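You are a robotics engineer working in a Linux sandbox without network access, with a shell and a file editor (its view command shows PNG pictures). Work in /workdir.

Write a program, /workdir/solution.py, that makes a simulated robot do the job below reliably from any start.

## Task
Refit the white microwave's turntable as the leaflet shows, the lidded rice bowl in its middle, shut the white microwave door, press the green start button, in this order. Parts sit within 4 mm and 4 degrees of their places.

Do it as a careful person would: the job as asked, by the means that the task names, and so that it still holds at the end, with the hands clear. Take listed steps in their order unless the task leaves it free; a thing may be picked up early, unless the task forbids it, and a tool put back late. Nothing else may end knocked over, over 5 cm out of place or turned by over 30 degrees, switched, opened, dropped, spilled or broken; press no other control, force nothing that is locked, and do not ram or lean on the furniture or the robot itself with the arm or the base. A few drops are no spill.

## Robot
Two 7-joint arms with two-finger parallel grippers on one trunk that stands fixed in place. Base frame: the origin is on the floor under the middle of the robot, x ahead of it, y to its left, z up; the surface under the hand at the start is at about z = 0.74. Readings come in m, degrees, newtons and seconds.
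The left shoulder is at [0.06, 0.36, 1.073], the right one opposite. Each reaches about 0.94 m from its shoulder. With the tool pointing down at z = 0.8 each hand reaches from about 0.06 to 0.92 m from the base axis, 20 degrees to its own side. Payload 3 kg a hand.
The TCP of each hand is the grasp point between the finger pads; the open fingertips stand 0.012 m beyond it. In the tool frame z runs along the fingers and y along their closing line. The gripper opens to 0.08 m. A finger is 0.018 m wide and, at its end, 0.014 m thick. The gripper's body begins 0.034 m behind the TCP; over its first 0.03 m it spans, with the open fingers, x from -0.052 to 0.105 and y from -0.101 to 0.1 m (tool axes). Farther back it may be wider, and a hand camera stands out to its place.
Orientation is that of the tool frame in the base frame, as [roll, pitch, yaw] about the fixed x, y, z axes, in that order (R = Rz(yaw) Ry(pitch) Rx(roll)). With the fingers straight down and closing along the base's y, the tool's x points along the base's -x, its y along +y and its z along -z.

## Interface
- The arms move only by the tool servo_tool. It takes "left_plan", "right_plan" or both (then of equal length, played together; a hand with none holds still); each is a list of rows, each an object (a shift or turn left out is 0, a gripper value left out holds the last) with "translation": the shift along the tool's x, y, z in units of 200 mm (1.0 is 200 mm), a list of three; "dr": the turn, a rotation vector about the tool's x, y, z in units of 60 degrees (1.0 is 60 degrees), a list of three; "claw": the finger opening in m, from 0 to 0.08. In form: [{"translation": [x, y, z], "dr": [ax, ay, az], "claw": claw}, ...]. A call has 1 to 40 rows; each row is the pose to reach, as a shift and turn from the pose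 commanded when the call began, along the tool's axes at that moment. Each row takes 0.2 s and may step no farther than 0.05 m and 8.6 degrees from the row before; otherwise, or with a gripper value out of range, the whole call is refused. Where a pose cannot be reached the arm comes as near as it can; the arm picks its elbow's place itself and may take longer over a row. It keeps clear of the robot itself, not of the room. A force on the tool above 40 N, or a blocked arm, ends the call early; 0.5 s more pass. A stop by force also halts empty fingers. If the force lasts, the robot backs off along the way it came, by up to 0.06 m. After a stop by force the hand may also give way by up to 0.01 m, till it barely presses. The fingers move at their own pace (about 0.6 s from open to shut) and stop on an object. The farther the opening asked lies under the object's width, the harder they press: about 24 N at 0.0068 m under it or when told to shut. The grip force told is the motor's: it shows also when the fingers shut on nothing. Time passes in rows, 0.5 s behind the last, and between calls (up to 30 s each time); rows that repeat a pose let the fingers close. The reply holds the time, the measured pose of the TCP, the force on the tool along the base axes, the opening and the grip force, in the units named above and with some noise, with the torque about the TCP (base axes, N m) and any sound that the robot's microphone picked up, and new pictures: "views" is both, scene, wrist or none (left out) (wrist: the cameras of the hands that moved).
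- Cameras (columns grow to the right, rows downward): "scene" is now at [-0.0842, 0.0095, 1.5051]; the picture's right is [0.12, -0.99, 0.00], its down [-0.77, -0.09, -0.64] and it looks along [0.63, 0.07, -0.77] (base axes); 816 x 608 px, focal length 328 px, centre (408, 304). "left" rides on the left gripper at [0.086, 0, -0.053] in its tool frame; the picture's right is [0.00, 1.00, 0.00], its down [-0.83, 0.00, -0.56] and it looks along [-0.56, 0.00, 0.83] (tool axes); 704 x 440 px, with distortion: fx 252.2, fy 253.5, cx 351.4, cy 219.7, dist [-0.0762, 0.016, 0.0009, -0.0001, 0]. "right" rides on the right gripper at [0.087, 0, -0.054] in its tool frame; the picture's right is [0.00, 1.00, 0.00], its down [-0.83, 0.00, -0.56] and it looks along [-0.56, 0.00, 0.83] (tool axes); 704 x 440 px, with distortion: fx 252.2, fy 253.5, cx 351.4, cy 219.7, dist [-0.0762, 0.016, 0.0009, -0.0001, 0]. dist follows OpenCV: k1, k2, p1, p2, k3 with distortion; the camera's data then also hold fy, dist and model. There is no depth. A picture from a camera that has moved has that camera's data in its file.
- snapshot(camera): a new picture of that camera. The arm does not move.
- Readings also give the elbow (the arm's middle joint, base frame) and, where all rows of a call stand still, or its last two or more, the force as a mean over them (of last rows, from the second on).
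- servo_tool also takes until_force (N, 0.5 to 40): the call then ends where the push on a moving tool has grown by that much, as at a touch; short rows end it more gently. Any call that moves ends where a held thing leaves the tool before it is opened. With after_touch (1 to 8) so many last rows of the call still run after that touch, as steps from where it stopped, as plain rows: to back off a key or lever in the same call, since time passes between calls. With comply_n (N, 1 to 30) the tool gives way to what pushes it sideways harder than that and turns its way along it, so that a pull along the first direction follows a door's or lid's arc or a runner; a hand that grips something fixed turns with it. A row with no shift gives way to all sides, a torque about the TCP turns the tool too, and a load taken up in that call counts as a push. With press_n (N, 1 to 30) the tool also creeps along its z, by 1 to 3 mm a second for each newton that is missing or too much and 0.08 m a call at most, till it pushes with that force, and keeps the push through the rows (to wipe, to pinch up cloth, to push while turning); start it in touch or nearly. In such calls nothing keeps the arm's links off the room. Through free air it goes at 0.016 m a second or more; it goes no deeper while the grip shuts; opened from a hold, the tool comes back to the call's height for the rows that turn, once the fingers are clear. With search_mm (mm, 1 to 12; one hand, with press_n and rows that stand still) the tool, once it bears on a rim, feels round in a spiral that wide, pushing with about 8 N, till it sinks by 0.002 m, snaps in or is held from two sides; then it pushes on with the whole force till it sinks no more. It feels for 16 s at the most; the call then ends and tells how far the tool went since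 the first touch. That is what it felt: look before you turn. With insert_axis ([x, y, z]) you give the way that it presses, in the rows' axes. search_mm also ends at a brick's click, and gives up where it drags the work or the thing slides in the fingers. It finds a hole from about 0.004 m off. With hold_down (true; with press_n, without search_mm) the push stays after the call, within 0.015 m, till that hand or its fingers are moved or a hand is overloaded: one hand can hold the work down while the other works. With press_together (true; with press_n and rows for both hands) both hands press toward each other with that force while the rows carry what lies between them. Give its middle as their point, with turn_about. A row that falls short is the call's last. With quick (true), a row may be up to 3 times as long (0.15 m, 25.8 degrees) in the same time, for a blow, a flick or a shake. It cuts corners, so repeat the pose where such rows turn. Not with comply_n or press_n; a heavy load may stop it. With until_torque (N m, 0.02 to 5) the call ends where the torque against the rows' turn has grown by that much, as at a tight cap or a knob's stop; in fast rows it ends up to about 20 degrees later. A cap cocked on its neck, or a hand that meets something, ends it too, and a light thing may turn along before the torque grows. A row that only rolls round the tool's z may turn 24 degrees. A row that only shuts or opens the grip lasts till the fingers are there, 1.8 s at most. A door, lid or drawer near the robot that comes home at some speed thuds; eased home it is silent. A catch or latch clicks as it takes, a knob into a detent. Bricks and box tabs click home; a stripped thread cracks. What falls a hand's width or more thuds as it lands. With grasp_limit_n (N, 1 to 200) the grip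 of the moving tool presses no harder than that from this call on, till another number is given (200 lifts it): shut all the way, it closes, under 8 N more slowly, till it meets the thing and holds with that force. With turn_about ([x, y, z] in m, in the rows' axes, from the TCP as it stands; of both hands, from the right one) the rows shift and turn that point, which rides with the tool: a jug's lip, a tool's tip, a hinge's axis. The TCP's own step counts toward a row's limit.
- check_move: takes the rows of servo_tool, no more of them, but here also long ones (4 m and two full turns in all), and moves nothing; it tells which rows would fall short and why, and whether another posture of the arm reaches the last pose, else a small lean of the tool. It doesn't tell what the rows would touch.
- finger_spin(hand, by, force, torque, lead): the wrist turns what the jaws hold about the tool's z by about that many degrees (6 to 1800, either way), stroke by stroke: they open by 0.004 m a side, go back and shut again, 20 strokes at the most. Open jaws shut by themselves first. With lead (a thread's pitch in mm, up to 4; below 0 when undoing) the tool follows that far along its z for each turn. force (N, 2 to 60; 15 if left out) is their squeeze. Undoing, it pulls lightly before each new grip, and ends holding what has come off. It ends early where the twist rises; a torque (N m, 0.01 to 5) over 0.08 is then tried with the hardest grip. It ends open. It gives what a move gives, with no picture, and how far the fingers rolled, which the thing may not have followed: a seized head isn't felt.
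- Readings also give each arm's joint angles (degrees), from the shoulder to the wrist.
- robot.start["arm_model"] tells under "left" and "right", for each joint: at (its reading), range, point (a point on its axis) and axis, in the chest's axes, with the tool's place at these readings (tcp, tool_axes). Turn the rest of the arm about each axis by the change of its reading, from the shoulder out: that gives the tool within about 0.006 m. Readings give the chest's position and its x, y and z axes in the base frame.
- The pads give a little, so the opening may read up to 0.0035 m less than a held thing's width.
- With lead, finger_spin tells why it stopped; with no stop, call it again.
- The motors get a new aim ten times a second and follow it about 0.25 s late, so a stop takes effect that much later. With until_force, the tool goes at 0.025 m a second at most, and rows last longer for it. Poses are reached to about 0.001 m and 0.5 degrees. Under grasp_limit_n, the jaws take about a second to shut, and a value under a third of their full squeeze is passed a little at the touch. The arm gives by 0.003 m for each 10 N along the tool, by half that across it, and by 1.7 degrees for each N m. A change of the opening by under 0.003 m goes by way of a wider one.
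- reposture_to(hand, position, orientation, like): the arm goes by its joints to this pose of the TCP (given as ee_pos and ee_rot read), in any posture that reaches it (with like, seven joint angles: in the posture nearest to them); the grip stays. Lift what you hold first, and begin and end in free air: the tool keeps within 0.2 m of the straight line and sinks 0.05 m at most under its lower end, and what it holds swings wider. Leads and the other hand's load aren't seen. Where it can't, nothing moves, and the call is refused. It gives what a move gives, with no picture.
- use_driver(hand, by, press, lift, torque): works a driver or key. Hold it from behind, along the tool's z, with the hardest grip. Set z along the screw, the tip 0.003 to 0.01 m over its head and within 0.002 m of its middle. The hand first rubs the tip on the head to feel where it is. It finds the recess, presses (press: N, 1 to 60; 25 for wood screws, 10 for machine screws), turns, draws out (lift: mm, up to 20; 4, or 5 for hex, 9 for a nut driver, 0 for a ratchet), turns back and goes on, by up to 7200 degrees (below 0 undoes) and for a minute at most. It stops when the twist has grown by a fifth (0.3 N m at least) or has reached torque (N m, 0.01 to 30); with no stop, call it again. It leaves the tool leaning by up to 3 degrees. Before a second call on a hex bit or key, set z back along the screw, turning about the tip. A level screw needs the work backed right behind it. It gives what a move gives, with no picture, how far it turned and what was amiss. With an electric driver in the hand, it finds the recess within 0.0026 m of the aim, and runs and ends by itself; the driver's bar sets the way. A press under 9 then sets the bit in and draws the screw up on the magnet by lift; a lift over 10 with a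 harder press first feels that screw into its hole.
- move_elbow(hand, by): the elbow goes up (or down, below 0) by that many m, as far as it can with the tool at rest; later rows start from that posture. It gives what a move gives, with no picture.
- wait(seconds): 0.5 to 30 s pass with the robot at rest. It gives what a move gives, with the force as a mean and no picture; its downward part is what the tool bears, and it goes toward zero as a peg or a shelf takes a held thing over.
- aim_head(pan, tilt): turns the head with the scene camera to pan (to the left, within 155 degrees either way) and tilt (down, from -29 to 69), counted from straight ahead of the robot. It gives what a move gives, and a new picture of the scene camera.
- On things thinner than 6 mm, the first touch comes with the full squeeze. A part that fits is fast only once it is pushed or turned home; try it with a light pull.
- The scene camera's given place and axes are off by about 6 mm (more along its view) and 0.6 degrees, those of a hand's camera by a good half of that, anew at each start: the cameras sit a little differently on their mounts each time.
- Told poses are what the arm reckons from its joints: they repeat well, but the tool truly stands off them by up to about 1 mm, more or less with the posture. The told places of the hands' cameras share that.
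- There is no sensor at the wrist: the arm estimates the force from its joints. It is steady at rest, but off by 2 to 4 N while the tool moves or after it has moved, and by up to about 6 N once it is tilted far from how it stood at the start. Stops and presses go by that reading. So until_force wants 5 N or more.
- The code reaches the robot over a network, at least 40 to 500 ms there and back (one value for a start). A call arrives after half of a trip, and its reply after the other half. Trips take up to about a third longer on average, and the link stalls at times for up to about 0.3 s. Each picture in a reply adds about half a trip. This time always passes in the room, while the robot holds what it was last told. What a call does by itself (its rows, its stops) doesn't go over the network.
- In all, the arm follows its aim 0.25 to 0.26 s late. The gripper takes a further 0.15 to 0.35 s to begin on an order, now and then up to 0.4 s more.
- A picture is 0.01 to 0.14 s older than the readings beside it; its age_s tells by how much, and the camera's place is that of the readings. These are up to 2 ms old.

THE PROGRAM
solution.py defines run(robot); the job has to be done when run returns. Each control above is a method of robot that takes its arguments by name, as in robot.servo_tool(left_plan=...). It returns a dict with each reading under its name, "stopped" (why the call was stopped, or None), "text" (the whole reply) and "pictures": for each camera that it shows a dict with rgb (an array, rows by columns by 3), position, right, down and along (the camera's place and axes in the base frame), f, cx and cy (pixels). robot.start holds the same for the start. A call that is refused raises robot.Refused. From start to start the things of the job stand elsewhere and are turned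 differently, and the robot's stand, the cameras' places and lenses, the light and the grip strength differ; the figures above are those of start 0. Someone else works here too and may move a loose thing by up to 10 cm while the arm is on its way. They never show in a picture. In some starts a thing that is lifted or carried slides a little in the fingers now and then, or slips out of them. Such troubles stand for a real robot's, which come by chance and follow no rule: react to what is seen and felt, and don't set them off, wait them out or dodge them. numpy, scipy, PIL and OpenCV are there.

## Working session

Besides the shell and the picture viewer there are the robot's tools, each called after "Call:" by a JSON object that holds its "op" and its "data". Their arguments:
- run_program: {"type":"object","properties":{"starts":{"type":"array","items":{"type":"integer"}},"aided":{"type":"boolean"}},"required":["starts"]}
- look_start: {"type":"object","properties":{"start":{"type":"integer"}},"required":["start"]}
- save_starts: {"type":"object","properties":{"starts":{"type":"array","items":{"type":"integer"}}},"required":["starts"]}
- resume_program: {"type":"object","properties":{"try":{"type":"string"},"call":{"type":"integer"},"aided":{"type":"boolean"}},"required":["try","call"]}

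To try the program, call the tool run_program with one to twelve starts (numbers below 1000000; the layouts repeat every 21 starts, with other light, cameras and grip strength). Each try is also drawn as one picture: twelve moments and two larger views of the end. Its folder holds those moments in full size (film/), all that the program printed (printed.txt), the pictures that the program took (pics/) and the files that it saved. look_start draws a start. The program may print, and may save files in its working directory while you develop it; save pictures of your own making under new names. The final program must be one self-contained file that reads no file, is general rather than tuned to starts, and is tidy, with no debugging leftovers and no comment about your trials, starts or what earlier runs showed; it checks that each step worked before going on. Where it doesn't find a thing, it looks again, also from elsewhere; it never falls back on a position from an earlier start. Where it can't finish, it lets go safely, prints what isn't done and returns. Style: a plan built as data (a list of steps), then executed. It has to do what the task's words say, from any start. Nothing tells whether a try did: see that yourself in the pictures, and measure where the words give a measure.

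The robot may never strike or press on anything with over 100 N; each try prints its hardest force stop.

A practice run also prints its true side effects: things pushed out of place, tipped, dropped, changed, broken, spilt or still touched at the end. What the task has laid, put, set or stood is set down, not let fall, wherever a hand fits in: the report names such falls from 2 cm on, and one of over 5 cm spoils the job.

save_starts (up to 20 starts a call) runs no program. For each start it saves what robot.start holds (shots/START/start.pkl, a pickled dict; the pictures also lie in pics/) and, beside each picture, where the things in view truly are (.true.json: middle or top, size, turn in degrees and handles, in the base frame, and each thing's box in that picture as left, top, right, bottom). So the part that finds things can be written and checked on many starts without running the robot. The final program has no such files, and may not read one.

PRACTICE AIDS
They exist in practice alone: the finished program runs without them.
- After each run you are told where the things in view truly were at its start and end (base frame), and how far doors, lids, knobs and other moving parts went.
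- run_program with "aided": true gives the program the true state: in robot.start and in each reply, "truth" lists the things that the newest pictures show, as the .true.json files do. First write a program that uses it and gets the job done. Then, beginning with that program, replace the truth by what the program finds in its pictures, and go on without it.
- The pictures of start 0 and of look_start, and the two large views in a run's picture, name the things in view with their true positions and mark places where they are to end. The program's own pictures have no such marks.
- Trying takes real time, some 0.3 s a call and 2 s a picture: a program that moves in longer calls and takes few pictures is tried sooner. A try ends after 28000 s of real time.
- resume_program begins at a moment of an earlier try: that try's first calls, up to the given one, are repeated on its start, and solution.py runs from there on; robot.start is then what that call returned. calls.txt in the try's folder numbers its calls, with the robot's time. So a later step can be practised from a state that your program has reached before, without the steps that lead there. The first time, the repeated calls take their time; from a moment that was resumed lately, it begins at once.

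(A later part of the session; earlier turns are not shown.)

```bash
cd /workdir/dev; cat e_survey.py f_transfer.py
```

```text
# ---------------------------------------------------------------- finding things

INSPECTION = tool((-.13, 0, .862), 0, 20)


def withdraw_hands(cell):
    """Up, straight back and aside: safe before anything is known of the room."""
    for arm in cell.arms:
        here = arm.pose
        way = [Pose((*here.p[:2], 1.18), here.R), Pose((.33, here.p[1], 1.18), here.R)]
        arm.move(*way, *[arm.chain.pose(PARKED)] * (arm is cell.left), claw=.08)


def calibrate_camera(arm):
    """Finds how the camera sits on its mount from where it sees the finger pads."""
    arm.mount_error = Pose((0, 0, 0))
    view = arm.look()
    view.camera = arm.pose.inverse() * view.camera
    span = (.012, .001)
    seen, score = search(view, pad_outline(arm.opening), arm.mount_error, grid(x=span, y=span, z=span),
                         (.003, .003, .004, .4, .4, .4), blur=2.0, tries=2)
    if score < .6:
        raise Trouble(f"the {arm.name} camera does not see its fingers")
    arm.mount_error = seen.inverse()


def find_microwave(cell):
    arm = cell.right
    ahead = Pose((.75, .05, 0))
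    for vantage in ((.33, -.2, 1.15), (.3, -.1, 1.2), (.3, -.3, 1.2), (.36, 0, 1.2)):
        arm.move(tool(vantage, 0, 90, 180))
        view = arm.look()
        room, score = search(view, MICROWAVE_OUTLINE, ahead, grid(x=(.18, .005), y=(.25, .006), yaw=(8, 4)),
                             (.01, .01, .0003, 0, 0, 2), blur=2.0)
        if score > .45:
            break
    else:
        raise Trouble("the microwave was not found")
    cell.stand_at(room.inverse())
    cell.left.park()
    arm.go(OVERVIEWS[0])
    room, _ = search(arm.look(), MICROWAVE_OUTLINE, Pose((0, 0, 0)), grid(x=(.008, .002), y=(.008, .002), yaw=(1, .5)),
                     (.004, .004, 0, 0, 0, .5))
    cell.stand_at(room.inverse() * cell.base)
    arm.go(INSPECTION)
    cell.stand_at(cell.base + -spot_shaft(arm.look()))


def spot_shaft(view):
    """How far off its expected place a close picture shows the drive shaft: a bright top, dark all round."""
    grey = cv2.GaussianBlur(np.log(view.rgb.mean(2) + 8), (0, 0), .8)
    shifts = grid(x=(.008, .0002), y=(.008, .0002))[:, :3]
    top, rim = (sample(grey, view.project(SHAFT_TOP + shifts[:, None] + radius * heading(np.arange(0, 360, 15))))
                for radius in (.0017, .0033))
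    return shifts[np.argmax(np.tanh((top - rim) / .15).mean(1))]


def spot(view, part, middle, reach):
    """The best match for a part that lies level within reach (x, y) of a point, and its score."""
    step = np.linalg.norm(view.camera.p - middle) / 130
    offsets = grid(x=(reach[0], step), y=(reach[1], step), yaw=(52, 15) if part is COUPLER else (0, 1))
    spread = (.005, .005, 0, 0, 0, 15 if part.marks else 0)
    pose, _ = search(view, part.body(UP), Pose(middle), offsets, spread, part.tint)
    if part.marks:
        turns = grid(yaw=(60, 1.5))
        pose = level(pose.p, pose.yaw + turns[np.argmax(view.scores(part.marks(UP), pose, turns)), 5])
    pose, score = settle(view, part.outline(view, pose), pose, spread, part.tint, (3, 2, 2))
    return level(pose.p, wrap(pose.yaw, 120)), score


def refine(view, part, guesses, reach, spread):
    """The best match for a part near any of some poses, of which the first is the likeliest, and its score."""
    step = np.linalg.norm(view.camera.p - guesses[0].p) / 130
    offsets, tint = grid(x=(reach, step), y=(reach, step)), None if part.glossy else part.tint
    starts, fits = [], []
    for guess in guesses:
        scores = view.scores(part.outline(view, guess), guess, offsets, tint, 1.5)
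        starts.append((guess + offsets[np.argmax(scores), :3], scores.max()))
    for pose, score in [(guesses[0], 0)] + sorted(starts, key=lambda start: -start[1])[:3]:
        for reaches in ((7, 6, 5), (4, 3, 3), (2.5, 2, 2)):
            pose, score = settle(view, part.outline(view, pose), pose, spread, tint, reaches)
        fits.append((pose, score))
    return max(fits, key=lambda fit: fit[1] - 6 * np.linalg.norm(fit[0].p - guesses[0].p)
               - .3 * np.linalg.norm(guesses[0].rotvec_to(fit[0])))


OVERVIEWS = [tool((-.33, -.17, 1.0), 0, 50), tool((-.33, -.05, .93), 0, 45), tool((-.3, -.3, .95), -10, 50),
             tool((-.36, -.12, .9), 0, 30), tool((-.24, -.4, .97), -20, 50)]


def survey(cell, view, parts):
    """Notes where a picture shows parts that wait outside the microwave; returns those that it shows."""
    seen = []
    for part in parts:
        middle, reach = ((-.12, -.43), (.2, .14)) if part is PLATE else ((-.24, -.14), (.15, .33))
        place, score = spot(view, part, np.array([*middle, part.rest]), reach)
        log('survey', part.name, place.p, round(place.yaw), round(float(score), 2), err(cell, part, place))
        if score > part.least_score:
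            cell.places[part] = place
            seen.append(part)
    return seen


def look_from(cell, vantage):
    cell.left.park()
    cell.right.go(vantage)
    if cell.right.opening < .07:
        cell.right.grip(.08)
    return cell.right.look()


def inspect(cell, part):
    """Looks into the cavity; notes where the part is and tells whether it is there at all."""
    view = look_from(cell, INSPECTION + ((-.04, 0, .01) if part.seat > PLATE.seat else 0))
    place, score = spot(view, part, UP * part.seat, [.14 - part.radius] * 2)
    log('inspect', part.name, place.p, round(place.yaw), round(float(score), 2), err(cell, part, place))
    free, s2 = refine(view, part, [place], .002, (.003, .003, .003, 2, 2, 2)); log('   free', free.p, 'tilt %.1f %.2f' % (free.tilt, s2), err(cell, part, free))
    if part is PLATE: ring, s2 = spot(view, RING, UP * RING.seat, (.015, .015)); log('   ring', ring.p, '%.2f' % s2, err(cell, RING, ring))
    cell.places.pop(part, None)
    if score > .7 * part.least_score:
        cell.places[part] = place
    return part in cell.places


def find(cell, part):
    """Looks over the counter, from one place after another, till the part is seen; then into the cavity."""
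    waiting = PARTS[PARTS.index(part):]
    if not (any(part in survey(cell, look_from(cell, vantage), waiting) for vantage in OVERVIEWS)
            or inspect(cell, part)):
        raise Trouble(f"the {part.name} was not found")


# ---------------------------------------------------------------- choosing how to carry a part

def pinch(point, yaw, dip, roll=0):
    """Tool pose that has the lowest corner of the pads at a point."""
    pose = tool(point, yaw, dip, roll)
    return pose * Pose((.009 * np.sign(pose.R[2, 0]), 0, -.012))


def penalty(room, enough):
    return 4 * max(0, 1 - room / enough) ** 2 if room > 0 else np.inf


def inside(place):
    return place.p[0] > FRONT and abs(place.p[1]) < .15 and place.p[2] > .77


DRAGS = sorted((np.array([x, y, 0]) for x in np.arange(-.1, .03, .02) for y in np.arange(-.06, .07, .02)),
               key=np.linalg.norm)
STAGING_SPOTS = list(product(np.arange(-.34, -.17, .04), np.arange(-.28, .09, .04), [COUNTER]))


@dataclass(eq=False)
class Grip:
    pose: Pose          # of the tool, in the part's frame
    width: float
    cost: float = 0
    enters: bool = True

    @property
    def opening(self):
        return self.width + .014


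@dataclass
class Trip:
    cost: float = np.inf
    grip: Grip = None
    drag: np.ndarray = None     # shift along the counter before the part is lifted
    goal: Pose = None           # where the part ends
    arm: Arm = None

    def __lt__(self, other):
        return self.cost < other.cost


class Planner:
    """Finds an arm, a grip and a free way that bring a part to its seat, or else to a handier spot."""

    part = None
    grips = ()
    drags = DRAGS
    hands = ("right", "left")
    carry_height = .803
    hover = .016            # how far over its seat it arrives
    hop = .016              # how far it is lifted to be set right within the cavity
    fair_cost = np.inf      # above this, a stop on the counter for a new grip is considered

    def __init__(self, cell):
        self.cell = cell
        self.around = cell.obstacles(PARTS[:PARTS.index(self.part) + 1])
        self.place = cell.places[self.part]
        self.within = inside(self.place)
        if self.within:
            self.hover, self.carry_height, self.drags = self.hop, self.part.seat + self.hop, DRAGS[:1]

    # -- the stretches of a trip, as tool poses

    def approach(self, grip, place):
        grasp = place * grip.pose
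        slant = grasp.R[:, 2] * -.035 + UP * (0 if inside(place) else .02)
        return [grasp + slant, grasp + slant * .3, grasp]

    def lift(self, grip, place, drag):
        grasp = place * grip.pose
        return [grasp + UP * .003, grasp + (drag + UP * .003), grasp + (drag + UP * (self.carry_height - place.p[2]))]

    def passage(self, grip, goal):
        return []

    def descent(self, grip, goal):
        back = PANEL - .015 - self.part.radius if inside(goal) and not self.within else 0
        return [goal * grip.pose + (back, 0, self.carry_height - goal.p[2]), goal * grip.pose + UP * self.hover]

    def way(self, trip, place):
        grip, goal = trip.grip, trip.goal
        return (self.approach(grip, place) + self.lift(grip, place, trip.drag) + self.passage(grip, goal)
                + self.descent(grip, goal) + self.approach(grip, goal)[::-1])

    # -- what they cost

    def crowding(self, way, grip, loaded):
        """A cost for how near hand and part come to other things."""
        way, small = dense(way, .012), finger_balls(grip.opening)
        if loaded:
            small = np.concatenate([finger_balls(grip.width), placed(self.part.balls, grip.pose.inverse())])
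        cost = penalty(self.around.gap_along(HAND_BALLS, way) - .002, .012)
        return cost if cost == np.inf else cost + penalty(self.around.gap_along(small, way), .005)

    def fetching(self, grip, place, drags):
        """Cost of taking the part up from a place, and the drag that frees it."""
        faces_robot = (place * grip.pose).R[0, 2] < -.3
        cost = np.inf if faces_robot else self.crowding(self.approach(grip, place), grip, False)
        best, best_drag = np.inf, None
        for drag in drags:
            extra = 10 * np.linalg.norm(drag)
            if cost + extra < cost + best:
                extra += self.crowding(self.lift(grip, place, drag), grip, True) / 2
                best, best_drag = (extra, drag) if extra < best else (best, best_drag)
        return grip.cost + cost + best, best_drag

    def yaw_cost(self, yaw):
        return abs(yaw) / 400

    def seatings(self, grip):
        """Yields (cost, seat) for the ways that the part, so held, goes in."""
        for yaw in range(-180, 180, 10):
            seat = level(self.cell.seat_of(self.part), yaw)
            cost = self.yaw_cost(yaw) if (seat * grip.pose).R[0, 2] > .3 else np.inf
            for way, loaded in ((self.approach(grip, seat), False), (self.descent(grip, seat), True)):
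                cost += cost < np.inf and self.crowding(way, grip, loaded)
            if cost < np.inf:
                yield cost, seat

    # -- the search

    def direct_trips(self, place, seatings, drags):
        trips = []
        for grip, seats in seatings.items():
            fetch, drag = self.fetching(grip, place, drags)
            trips += [Trip(fetch + cost, grip, drag, seat) for cost, seat in seats if fetch < np.inf]
        return sorted(trips)

    def handy_spots(self, seatings):
        """Free spots on the counter from which the part can go straight to its seat, with the cost of that."""
        spots = [level(point, yaw) for point, yaw in product(STAGING_SPOTS, (-40, -20, 0, 20) if self.part.marks else [0])]
        onward = [(self.direct_trips(spot, seatings, DRAGS[:1]), spot) for spot in spots
                  if self.around.gap_along(self.part.balls + (0, 0, .01, .01), [spot]) > 0]
        onward = sorted((entry for entry in onward if entry[0]), key=lambda entry: entry[0][0])
        spots = [(self.cheapest(trips[:4], spot).cost, spot) for trips, spot in onward[:16]]
        return sorted(spots, key=lambda entry: entry[0])[:5]

    def staged_trips(self, place, spots):
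        fetches = sorted(((*self.fetching(grip, place, self.drags), grip) for grip in self.grips),
                         key=lambda fetch: fetch[0])
        trips = []
        for (fetch, drag, grip), (onward, spot), third in product(fetches[:8], spots, (0, 120, 240)):
            goal = level(spot.p, spot.yaw + third)
            cost = fetch + self.fetching(grip, goal, DRAGS[:1])[0] + abs(wrap(goal.yaw - place.yaw)) / 90
            trips.append(Trip(onward + cost, grip, drag, goal))
        return sorted(trips)

    def cheapest(self, trips, place):
        """Gives the trips an arm; returns the best one."""
        best = Trip()
        for trip, (rank, name) in product(trips[:40], enumerate(self.hands)):
            if (cost := trip.cost + rank) < best.cost:
                arm, grip = getattr(self.cell, name), trip.grip
                onward = self.passage(grip, trip.goal) + self.descent(grip, trip.goal)
                cost += self.crowding([self.lift(grip, place, trip.drag)[-1], onward[0]], grip, True) / 2
                cost += sum(1 + 2 * (grip is failed.grip) for failed in self.cell.failures if arm is failed.arm)
                cost += cost < best.cost and 2 * penalty(arm.plan(self.way(trip, place), self.around)[0], .018)
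                best = min(best, Trip(cost, grip, trip.drag, trip.goal, arm))
        return best

    def choose(self):
        place = self.cell.places[self.part]
        seatings = {grip: seats for grip in self.grips
                    if (grip.enters or self.within) and (seats := list(self.seatings(grip)))}
        best = self.cheapest(self.direct_trips(place, seatings, self.drags), place)
        if best.cost > self.fair_cost:
            staged = self.cheapest(self.staged_trips(place, self.handy_spots(seatings)), place)
            best = staged if staged.cost + 3 < best.cost else best
        if best.arm is None:
            raise Trouble(f"there is no free way to fetch the {self.part.name}")
        return best
```

```bash
cd /workdir/dev; cat g_parts.py h_job.py
```

```text
# ---------------------------------------------------------------- handling the parts

class Transfer(Planner):
    """Takes a part up, carries it and sets it down."""

    arm = grip = None
    press = .002        # how far under its place the part is aimed
    slide = .01         # how far it may have slid in the fingers

    def run(self, trip):
        self.arm, self.grip = trip.arm, trip.grip
        try:
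            self.fetch(trip)
            self.carry(trip.goal)
            if inside(trip.goal):
                self.seat(trip.goal)
            else:
                self.lower(trip.goal)
        except Trouble:
            self.cell.failures += [trip] * (not self.lost())
            self.back_out()
            raise
        self.release()

    def back_out(self):
        """Puts a part that is still held back by the way it came, and frees the fingers."""
        arm = self.arm
        if arm.load and self.lost():
            self.put_down()
        elif arm.load:
            arm.servo(dense([arm.pose, *arm.trail[::-1]]))
            arm.load, self.cell.places[self.part] = None, self.place
        arm.grip(max(arm.opening, self.grip.opening))
        if np.linalg.norm(arm.pose.p - (self.place * self.grip.pose).p) < .05:
            arm.servo(dense([arm.pose, *self.approach(self.grip, self.place)[1::-1]], .008))

    def lost(self):
        return self.arm.opening < max(self.grip.width / 3, .001)

    @property
    def held(self):
        """The grip as it has turned out, but for the part's tilt."""
        part = self.arm.pose * self.arm.hold
        return Grip(level(part.p, part.yaw).inverse() * self.arm.pose, self.grip.width)

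    def confirm(self, place):
        """Looks at the part from close by and gives its exact place."""
        seen, score = refine(self.arm.look(), self.part, [place], .01, (.003, .003, 0, 0, 0, 2))
        log('confirm', seen.p - place.p, round(float(score), 2), err(self.cell, self.part, seen))
        if score < .6 * self.part.least_score:
            raise Trouble(f"the {self.part.name} is no longer where it was")
        return seen

    def fetch(self, trip):
        arm = self.arm
        arm.other.park()
        arm.go(*self.way(trip, self.place), without=[self.part])
        self.take(self.confirm(self.place), trip.drag)
        self.check_load(arm.look())

    def take(self, place, drag):
        arm, grip = self.arm, self.grip
        arm.grip(grip.opening)
        arm.move(self.approach(grip, place)[1], stride=.015)
        place = self.confirm(place)
        if arm.touch(place * grip.pose):
            raise Trouble(f"the fingers met something on their way to the {self.part.name}")
        arm.grip(0)
        self.pick_up(arm.pose.inverse() * place)
        arm.move(*self.lift(self.held, place, drag), stride=.015)

    def carry(self, goal):
        self.arm.move(*self.descent(self.held, goal)[:-1], stride=.02, degrees=4)

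    def pick_up(self, hold):
        if not -.005 < self.arm.opening - self.grip.width < .007:
            raise Trouble(f"the fingers missed the {self.part.name}")
        self.arm.load, self.arm.hold, self.arm.trail = self.part, hold, []
        del self.cell.places[self.part]

    def put_down(self):
        self.cell.places[self.part], self.arm.load = self.arm.pose * self.arm.hold, None

    def slips(self, pose):
        """Poses that the held part may have turned to."""
        about = self.arm.pose
        return [pose.turned(about.R[:, 1], degrees, about.p) for degrees in (0, -4, 4, -8, 8, -13, 13)]

    def check_load(self, view):
        """Sees how the part sits in the fingers."""
        arm, part = self.arm, self.part
        seen, score = refine(view, part, self.slips(arm.pose * arm.hold), self.slide, (.002, .002, .002, 2, 2, 3))
        log('load', seen.p - (arm.pose * arm.hold).p, 'tilt', round(seen.tilt, 1), round(float(score), 2), err(self.cell, part, seen))
        if part is PLATE and inside(seen): log('    ring', (true_pose(self.cell, RING).p * 1e3).round(1)[:2], 'coupler', round(true_pose(self.cell, COUPLER).yaw), 'F', arm.read('wrist_force').round(1)) if TRUTH else 0
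        if self.lost() or score < .6 * part.least_score:
            raise Trouble(f"the {part.name} has slipped")
        arm.hold = arm.pose.inverse() * seen

    def bring(self, goal):
        """The tool pose that shifts the held part to a place and turns it to that place's yaw."""
        held = self.arm.pose * self.arm.hold
        return self.arm.pose.turned(UP, goal.yaw - held.yaw, held.p) + (goal.p - held.p)

    def seat(self, goal):
        self.arm.move(self.bring(goal + UP * self.hover), stride=.02)
        self.check_load(self.arm.look())
        self.lower(goal)

    def lower(self, goal):
        """Lets the part down till it bears; returns how far above the goal it then is."""
        self.arm.move(self.bring(goal + UP * self.hover), stride=.015)
        self.arm.touch(self.bring(goal + UP * -self.press), stride=.0015)
        return (self.arm.pose * self.arm.hold).p[2] - goal.p[2]

    def release(self):
        arm, grip = self.arm, self.held
        arm.grip(grip.width + .006)
        self.put_down()
        arm.move(*self.approach(grip, self.cell.places[self.part])[1::-1], stride=.008)


def coupler_grips():
    """Across two lobe tips for the way in; steep ones, also on a lobe or in a notch, for tight spots."""
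    for side in range(0, 360, 60):
        sign = 1 if side % 120 else -1
        tips, lobe, notch = sign * .0072 * heading(side), sign * -.017 * heading(side), sign * -.0046 * heading(side)
        for dip in (40, 44):
            yield Grip(pinch(tips + UP * .002, side, dip), .0337)
        for (point, yaw, width), skew, dip, roll, height in product(
                ((tips, side, .0337), (lobe, side, .0086), (notch, side + 90, .03)),
                (0, -12, 12), (58, 70, 83), (0, 180), (.002, .005)):
            corner = point + UP * height - heading(yaw) * .008 * (dip - 45) / 45
            yield Grip(pinch(corner, yaw + skew, dip, roll), width, abs(skew) / 12 + 300 * height, False)


class CouplerTransfer(Transfer):
    part, grips, fair_cost = COUPLER, list(coupler_grips()), 8

    def yaw_cost(self, yaw):
        """The lobes are to lie between the plate's studs, and the plate comes in a little turned."""
        return (wrap(yaw - self.cell.places[PLATE].yaw - 25, 120) / 10) ** 2 + abs(yaw) / 400

    def seat(self, goal):
        arm = self.arm
        arm.move(goal * self.held.pose + (-.038, 0, .017))
        view = arm.look()
        self.check_load(view)
        goal = goal + spot_shaft(view)
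        log('goal', goal.p)
        self.cell.sounds.clear()
        height = self.lower(goal)
        log('height', height, self.cell.heard("snap"))
        if not self.cell.heard("snap"):
            arm.servo([arm.pose] * 8, press_n=10, insert_axis=(-arm.pose.R[2]).tolist(),
                      **({"search_mm": 4} if height > .004 else {}))


def ring_grips():
    for at, side, dip in product(range(0, 360, 10), (-90, 90), (42, 50)):
        if abs(wrap(at, 120)) > 15:
            yield Grip(pinch(.0835 * heading(at) + UP * .002, at + side, dip), .006, 2)


class RingTransfer(Transfer):
    part, grips, press, hop, fair_cost = RING, list(ring_grips()), .0003, .003, 16

    def yaw_cost(self, yaw):
        """One wheel is to stand at the back, where the plate comes down first."""
        return (wrap(yaw, 120) / 10) ** 2 + abs(yaw) / 400


class PlateTransfer(Transfer):
    """The plate is taken by its rim, one finger over and one under it, and pivots in that grip."""

    part, hands, drags, carry_height, slide = PLATE, ("right",), DRAGS[:1], .915, .003
    grips = [Grip(tool(heading(yaw) * -.1035 + UP * .004, yaw, -5, 90), .008) for yaw in range(-180, 180, 4)]

    # Stations of the hand: distance from the plate's axis, height over its underside, dip.
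    COME = ((.135, .05, 30), (.12, .032, 30), (.085, .032, 30))
    RAISE = ((.085, .045, 20), (.085, .058, 10), (.085, .07, 0))
    LAY = ((.094, .0615, 0), (.097, .0527, 0), (.0977, .049, 5), (.099, .0438, 11),
           (.1007, .0342, 20), (.1017, .0278, 26), (.1025, .0212, 31), (.1032, .0105, 37))
    SLIP_UNDER = ((.16, .03, 35), (.135, .0168, 35), (.101, .0168, 35))
    ROUND_PANEL = ((-.22, -.42), (-.29, -.36), (-.325, -.28), (-.33, -.17), (-.285, -.08), (-.22, -.03))

    @staticmethod
    def stations(grip, place, stations):
        yaw = (place * grip.pose).heading
        return [tool(place.p - heading(yaw) * out + UP * up, yaw, dip, 90) for out, up, dip in stations]

    def approach(self, grip, place):
        return self.stations(grip, place, self.SLIP_UNDER if inside(place) else self.COME)

    def lift(self, grip, place, drag):
        raised = self.stations(grip, place, self.RAISE)[-1]
        return [raised] if self.within else [raised, raised + UP * (self.carry_height - raised.p[2])]

    def descent(self, grip, goal):
        """Round the panel, with the wrist kept between the two arms' bases, and into the cavity."""
        way, between = [], self.cell.base.apply((.1, .05, 0))
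        for x, y in self.ROUND_PANEL:
            yaw = bearing((x, y, 0) - between)
            way.append(tool((x, y, self.carry_height) - .1 * heading(yaw), yaw, 0, 90))
        over = self.stations(grip, goal, self.LAY)[0] + (-.014, 0, 0)
        return [*way, over + (-.11, -.008, .05)] * (not self.within) + [over + UP * .008, over]

    def seatings(self, grip):
        """The hand points straight in, and the studs are to come between the coupler's lobes."""
        yaw = -grip.pose.heading
        if abs(skew := wrap(yaw - self.cell.places[COUPLER].yaw, 120)) < 20:
            yield (skew / 10) ** 2, level((0, 0, PLATE.seat), yaw)

    def slips(self, pose):
        about = self.arm.pose
        return [pose.turned(about.R[:, 0], pitch, about.p).turned(about.R[:, 2], roll, about.p)
                for pitch, roll in product(sorted(range(-14, 15, 2), key=abs), (0, -3, 3, -6, 6))]

    def take(self, place, drag):
        arm, grip = self.arm, self.grip
        _, near, under = self.approach(grip, place)
        arm.grip(.02 if self.within else .08)
        arm.move(near, stride=.015)
        if arm.touch(under):
            raise Trouble("the fingers met something on their way to the glass turntable")
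        arm.grip(0, 16 if self.within else 200)
        self.pick_up(grip.pose.inverse())
        arm.move(*self.stations(grip, place, self.LAY[-2::-1] if self.within else self.RAISE), stride=.005, degrees=2)
        arm.move(self.lift(grip, place, drag)[-1], stride=.01)

    def shift(self, goal):
        """Slides the plate, which rests on its far side, to a place."""
        arm = self.arm
        arm.move(arm.pose + (goal.p - (arm.pose * arm.hold).p) * (1, 1, 0), stride=.002)
        self.check_load(view := arm.look())
        return view

    def pivot(self, way, tilt):
        """Lowers the plate's near side till this tilt is left."""
        arm = self.arm
        arm.move(*way, stride=.003, degrees=2)
        yaw = self.grip.pose.heading
        arm.hold = tool(self.grip.pose.p, yaw, arm.pose.dip - tilt, 90).inverse()
        self.check_load(arm.look())

    def seat(self, goal):
        """The plate lands short, where it cannot squeeze the ring out, and slides on, tilted, over the coupler.

        That pushes the ring to the back of its track; if it stays there, a stroke to and fro draws it forward again.
        """
        arm = self.arm
        arm.grip(0, 16)
        self.pivot(self.stations(self.grip, goal + (-.014, 0, 0), self.LAY[:-2]), 7)
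        self.shift(goal + (-.001, 0, 0))
        tilted, *rest = self.stations(self.grip, goal, self.LAY[-3:])
        self.pivot([pose + (arm.pose.p - tilted.p) * (1, 1, 0) for pose in rest], 2)
        for aside in ((0, 0, 0), (3, 0, 0), (0, 3, 0), (0, -3, 0), (-3, 0, 0)):
            plate = arm.pose * arm.hold
            if plate.p[2] - .095 * plate.R[0, 2] < PLATE.seat + .003:
                break
            self.shift(goal + np.array(aside) / 1000)
        ring, score = refine(self.shift(goal), RING, [self.cell.places[RING]], .006, (.003, .003, 0, 0, 0, 3))
        log('ringfit', ring.p, round(float(score), 2), err(self.cell, RING, ring))
        if ring.p[0] > .002:
            self.shift(goal + (min(ring.p[0] - .001, .003), 0, 0))
            self.shift(goal)

    def release(self):
        """The upper finger lifts off, and the lower one is drawn out from under the rim."""
        arm = self.arm
        upward = arm.pose.R[:, 1] * np.sign(arm.pose.R[2, 1])
        widths = np.array([.004, .008, .008])
        arm.servo([arm.pose + upward * width / 2 for width in widths], arm.opening + widths)
        self.put_down()
        arm.move(arm.pose + (-.035, 0, 0), arm.pose + (-.06, 0, .013), stride=.003)


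def bowl_grips():
    """On the wall, from the side, leaning out as the wall does."""
    for yaw, side in product(range(-90, 91, 15), (-1, 1)):
        point = .0565 * heading(yaw + 90 * side) + UP * .049
        yield Grip(tool(point, yaw, 32).turned(heading(yaw), -18 * side, point), .005)


class BowlTransfer(Transfer):
    part, grips, carry_height, hover, hop = BOWL, list(bowl_grips()), .819, .006, .004

    def approach(self, grip, place):
        """Over the rim with a low wrist, then down."""
        grasp = place * grip.pose
        above = grasp.turned(grasp.R[:, 1], 14, grasp.p) + UP * .02
        return [above + -.04 * heading(grasp.heading), above, grasp]

    def descent(self, grip, goal):
        """It sinks as soon as it is past the plate's rim."""
        front, over = super().descent(grip, goal)
        if self.within or not inside(goal):
            return [front, over]
        return [front, front + (over.p[0] - front.p[0] - .06, 0, 0), over]

    def bring(self, goal):
        """The hand also makes up for the bowl's tilt."""
        return goal * self.arm.hold.inverse()


KNOB = UP * .028


def knob_grip(yaw, dip):
    """On the lid's knob, with the camera hanging down."""
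    return Grip(tool(KNOB, yaw, dip, 180) * Pose((-.005, 0, -.008)), .021)


class LidTransfer(Transfer):
    """The hand has to be steep at the counter and low in the cavity, so the knob pivots in the fingers on the way."""

    STEEP, LOW = 47, 22
    part, carry_height, hover, hop = LID, .864, .011, .011
    grips = [knob_grip(*angles) for angles in product(range(-90, 91, 15), (STEEP, LOW))]

    def approach(self, grip, place):
        """In the cavity the camera has to hop over the plate's rim."""
        grasp = place * (self.lowered(grip) if inside(place) else grip).pose
        steps = ((.04, .014), (.008, .009)) if inside(place) else ((.03, .06), (.012, .025))
        return [grasp + (UP * up - heading(grasp.heading) * back) for back, up in steps] + [grasp]

    def fetching(self, grip, place, drags):
        return super().fetching(grip, place, drags) if inside(place) == (grip.pose.dip < 30) else (np.inf, None)

    def lift(self, grip, place, drag):
        up, aside, high = super().lift(grip, place, drag)
        return [up, high] if self.within else [up, aside, aside + UP * .015]

    def lowered(self, grip):
        return grip if grip.pose.dip < 35 else knob_grip(grip.pose.heading, self.LOW)

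    def seatings(self, grip):
        return super().seatings(self.lowered(grip))

    def levelling(self, grip, goal):
        """The way to the roof's lip, and the hand's swing while the lip holds the lid's far edge down."""
        if self.within:
            return [], []
        lid = level(heading((goal * grip.pose).heading) * -.046 + (FRONT, 0, CEILING - .0128), goal.yaw)
        under = lid * grip.pose
        lead = [level((-.27, self.place.p[1], .83), self.place.yaw) * grip.pose,
                under + (-.08, -.06, -.06), under + UP * -.01]
        return lead, [under.turned(under.R[:, 1], degrees, lid.apply(KNOB))
                      for degrees in np.linspace(0, self.LOW - grip.pose.dip, 4)]

    def passage(self, grip, goal):
        lead, swing = self.levelling(grip, goal)
        return lead + swing

    def descent(self, grip, goal):
        over = goal * self.lowered(grip).pose + UP * self.hover
        return [over + (-.172, 0, .1), over + (-.13, 0, .01), over + (-.1, 0, 0)] * (not self.within) + [over, over]

    def carry(self, goal):
        arm = self.arm
        lead, swing = self.levelling(self.held, goal)
        if swing:
            arm.move(*lead, stride=.02, degrees=4)
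            self.check_load(arm.look())
            _, swing = self.levelling(self.held, goal)
            arm.grip(0, 5)
            arm.move(*swing, stride=.003, degrees=1.5)
            arm.grip(0)
            arm.hold = swing[-1].inverse() * swing[0] * arm.hold
            arm.move(arm.pose + UP * -.03)
            self.check_load(arm.look())
        super().carry(goal)


# ---------------------------------------------------------------- the steps

def get_ready(cell, attempt):
    if attempt == 0:
        withdraw_hands(cell)
    for arm in cell.arms:
        calibrate_camera(arm)
    cell.stand_at(Pose((0, 0, 0)))
    find_microwave(cell)
    return True


def fit(kind):
    """The step that brings a part to its seat and looks whether it sits there."""
    part = kind.part

    def act(cell, attempt):
        def within():
            return part in cell.places and inside(cell.places[part]) and inspect(cell, part)

        def seated():
            return np.linalg.norm(cell.places[part].p - cell.seat_of(part)) < (.003 if attempt == 0 else .004)

        if not within():
            find(cell, part)
        if not seated():
            transfer = kind(cell)
            transfer.run(transfer.choose())
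            return within() and seated()
        return True

    return act


def roomiest(cell, ways):
    """Takes an arm, its fingers shut, to the beginning of the first way that it has room for."""
    for enough in (ROOMY, 0):
        for way, arm in product(ways, cell.arms[::-1]):
            if arm.plan(way, cell.obstacles())[0] > enough:
                arm.other.park()
                arm.grip(0)
                arm.go(*way)
                cell.sounds.clear()
                return arm, way
    raise Trouble("neither arm has room for the move")


def shut_door(cell, attempt):
    """The fingertips push the door round by its outer face and ease it home."""
    homes = [tool((PANEL - .012, y, .995), 0, dip, 180) for y, dip in product((-.07, -.02), (78, 88))]
    arcs = [[home.turned(UP, -angle, HINGE) for angle in range(97, 3, -3)] for home in homes]
    arm, way = roomiest(cell, [[arc[0] + UP * .07, *arc] for arc in arcs])
    arm.move(*way[1:], stride=.013)
    met = arm.touch(arm.pose + (.03, 0, 0), 15 + 5 * attempt, .002)
    home = met and abs(arm.pose.p[0] - homes[0].p[0]) < .005
    arm.move(arm.pose + (-.04, 0, .01))
    cell.door = SHUT_DOOR if home else OPEN_DOOR
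    return home and (cell.heard("click") or attempt > 0)


def press_start(cell, attempt):
    presses = [tool(START_BUTTON, yaw, 12) * Pose((0, 0, -.012)) for yaw in (0, -10, 10)]
    arm, (before, press) = roomiest(cell, [[press + (-.08, 0, 0), press] for press in presses])
    span = (.01, .001)
    shift, score = search(arm.look(), BUTTON_OUTLINE, Pose((0, 0, 0)), grid(y=span, z=span), (0, .002, .002, 0, 0, 0),
                          "green")
    log('button', shift.p, score)
    if score < .3:
        raise Trouble("the green button was not seen")
    arm.move(press + shift.p + (-.012, 0, 0))
    arm.touch(press + shift.p + (.008, 0, 0), 8 + 3 * attempt, .001)
    arm.move(before)
    return cell.heard("click")


@dataclass
class Step:
    title: str
    act: Callable       # does the step, or a part of it, and tells whether it is then done
    attempts: int


PLAN = [
    Step("find the microwave", get_ready, 2),
    Step("put the drive coupler on the shaft", fit(CouplerTransfer), 8),
    Step("lay the roller ring in its track", fit(RingTransfer), 7),
    Step("set the glass turntable on the coupler", fit(PlateTransfer), 6),
    Step("stand the rice bowl in its middle", fit(BowlTransfer), 6),
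    Step("put the lid on the bowl", fit(LidTransfer), 6),
    Step("shut the door", shut_door, 3),
    Step("press the green start button", press_start, 3),
]


def carry_out(cell, step):
    cell.failures.clear()
    for attempt in range(step.attempts):
        try:
            if step.act(cell, attempt):
                return True
        except Trouble as trouble:
            print(f"{step.title}: {trouble}")
    return False


def run(robot):
    cell = Cell(robot)
    for number, step in enumerate(PLAN):
        if not carry_out(cell, step):
            for arm in cell.arms[:2 * number]:
                with suppress(Trouble):
                    arm.park()
            print("Not done:", "; ".join(step.title for step in PLAN[number:]))
            return
    print("Done.")
```

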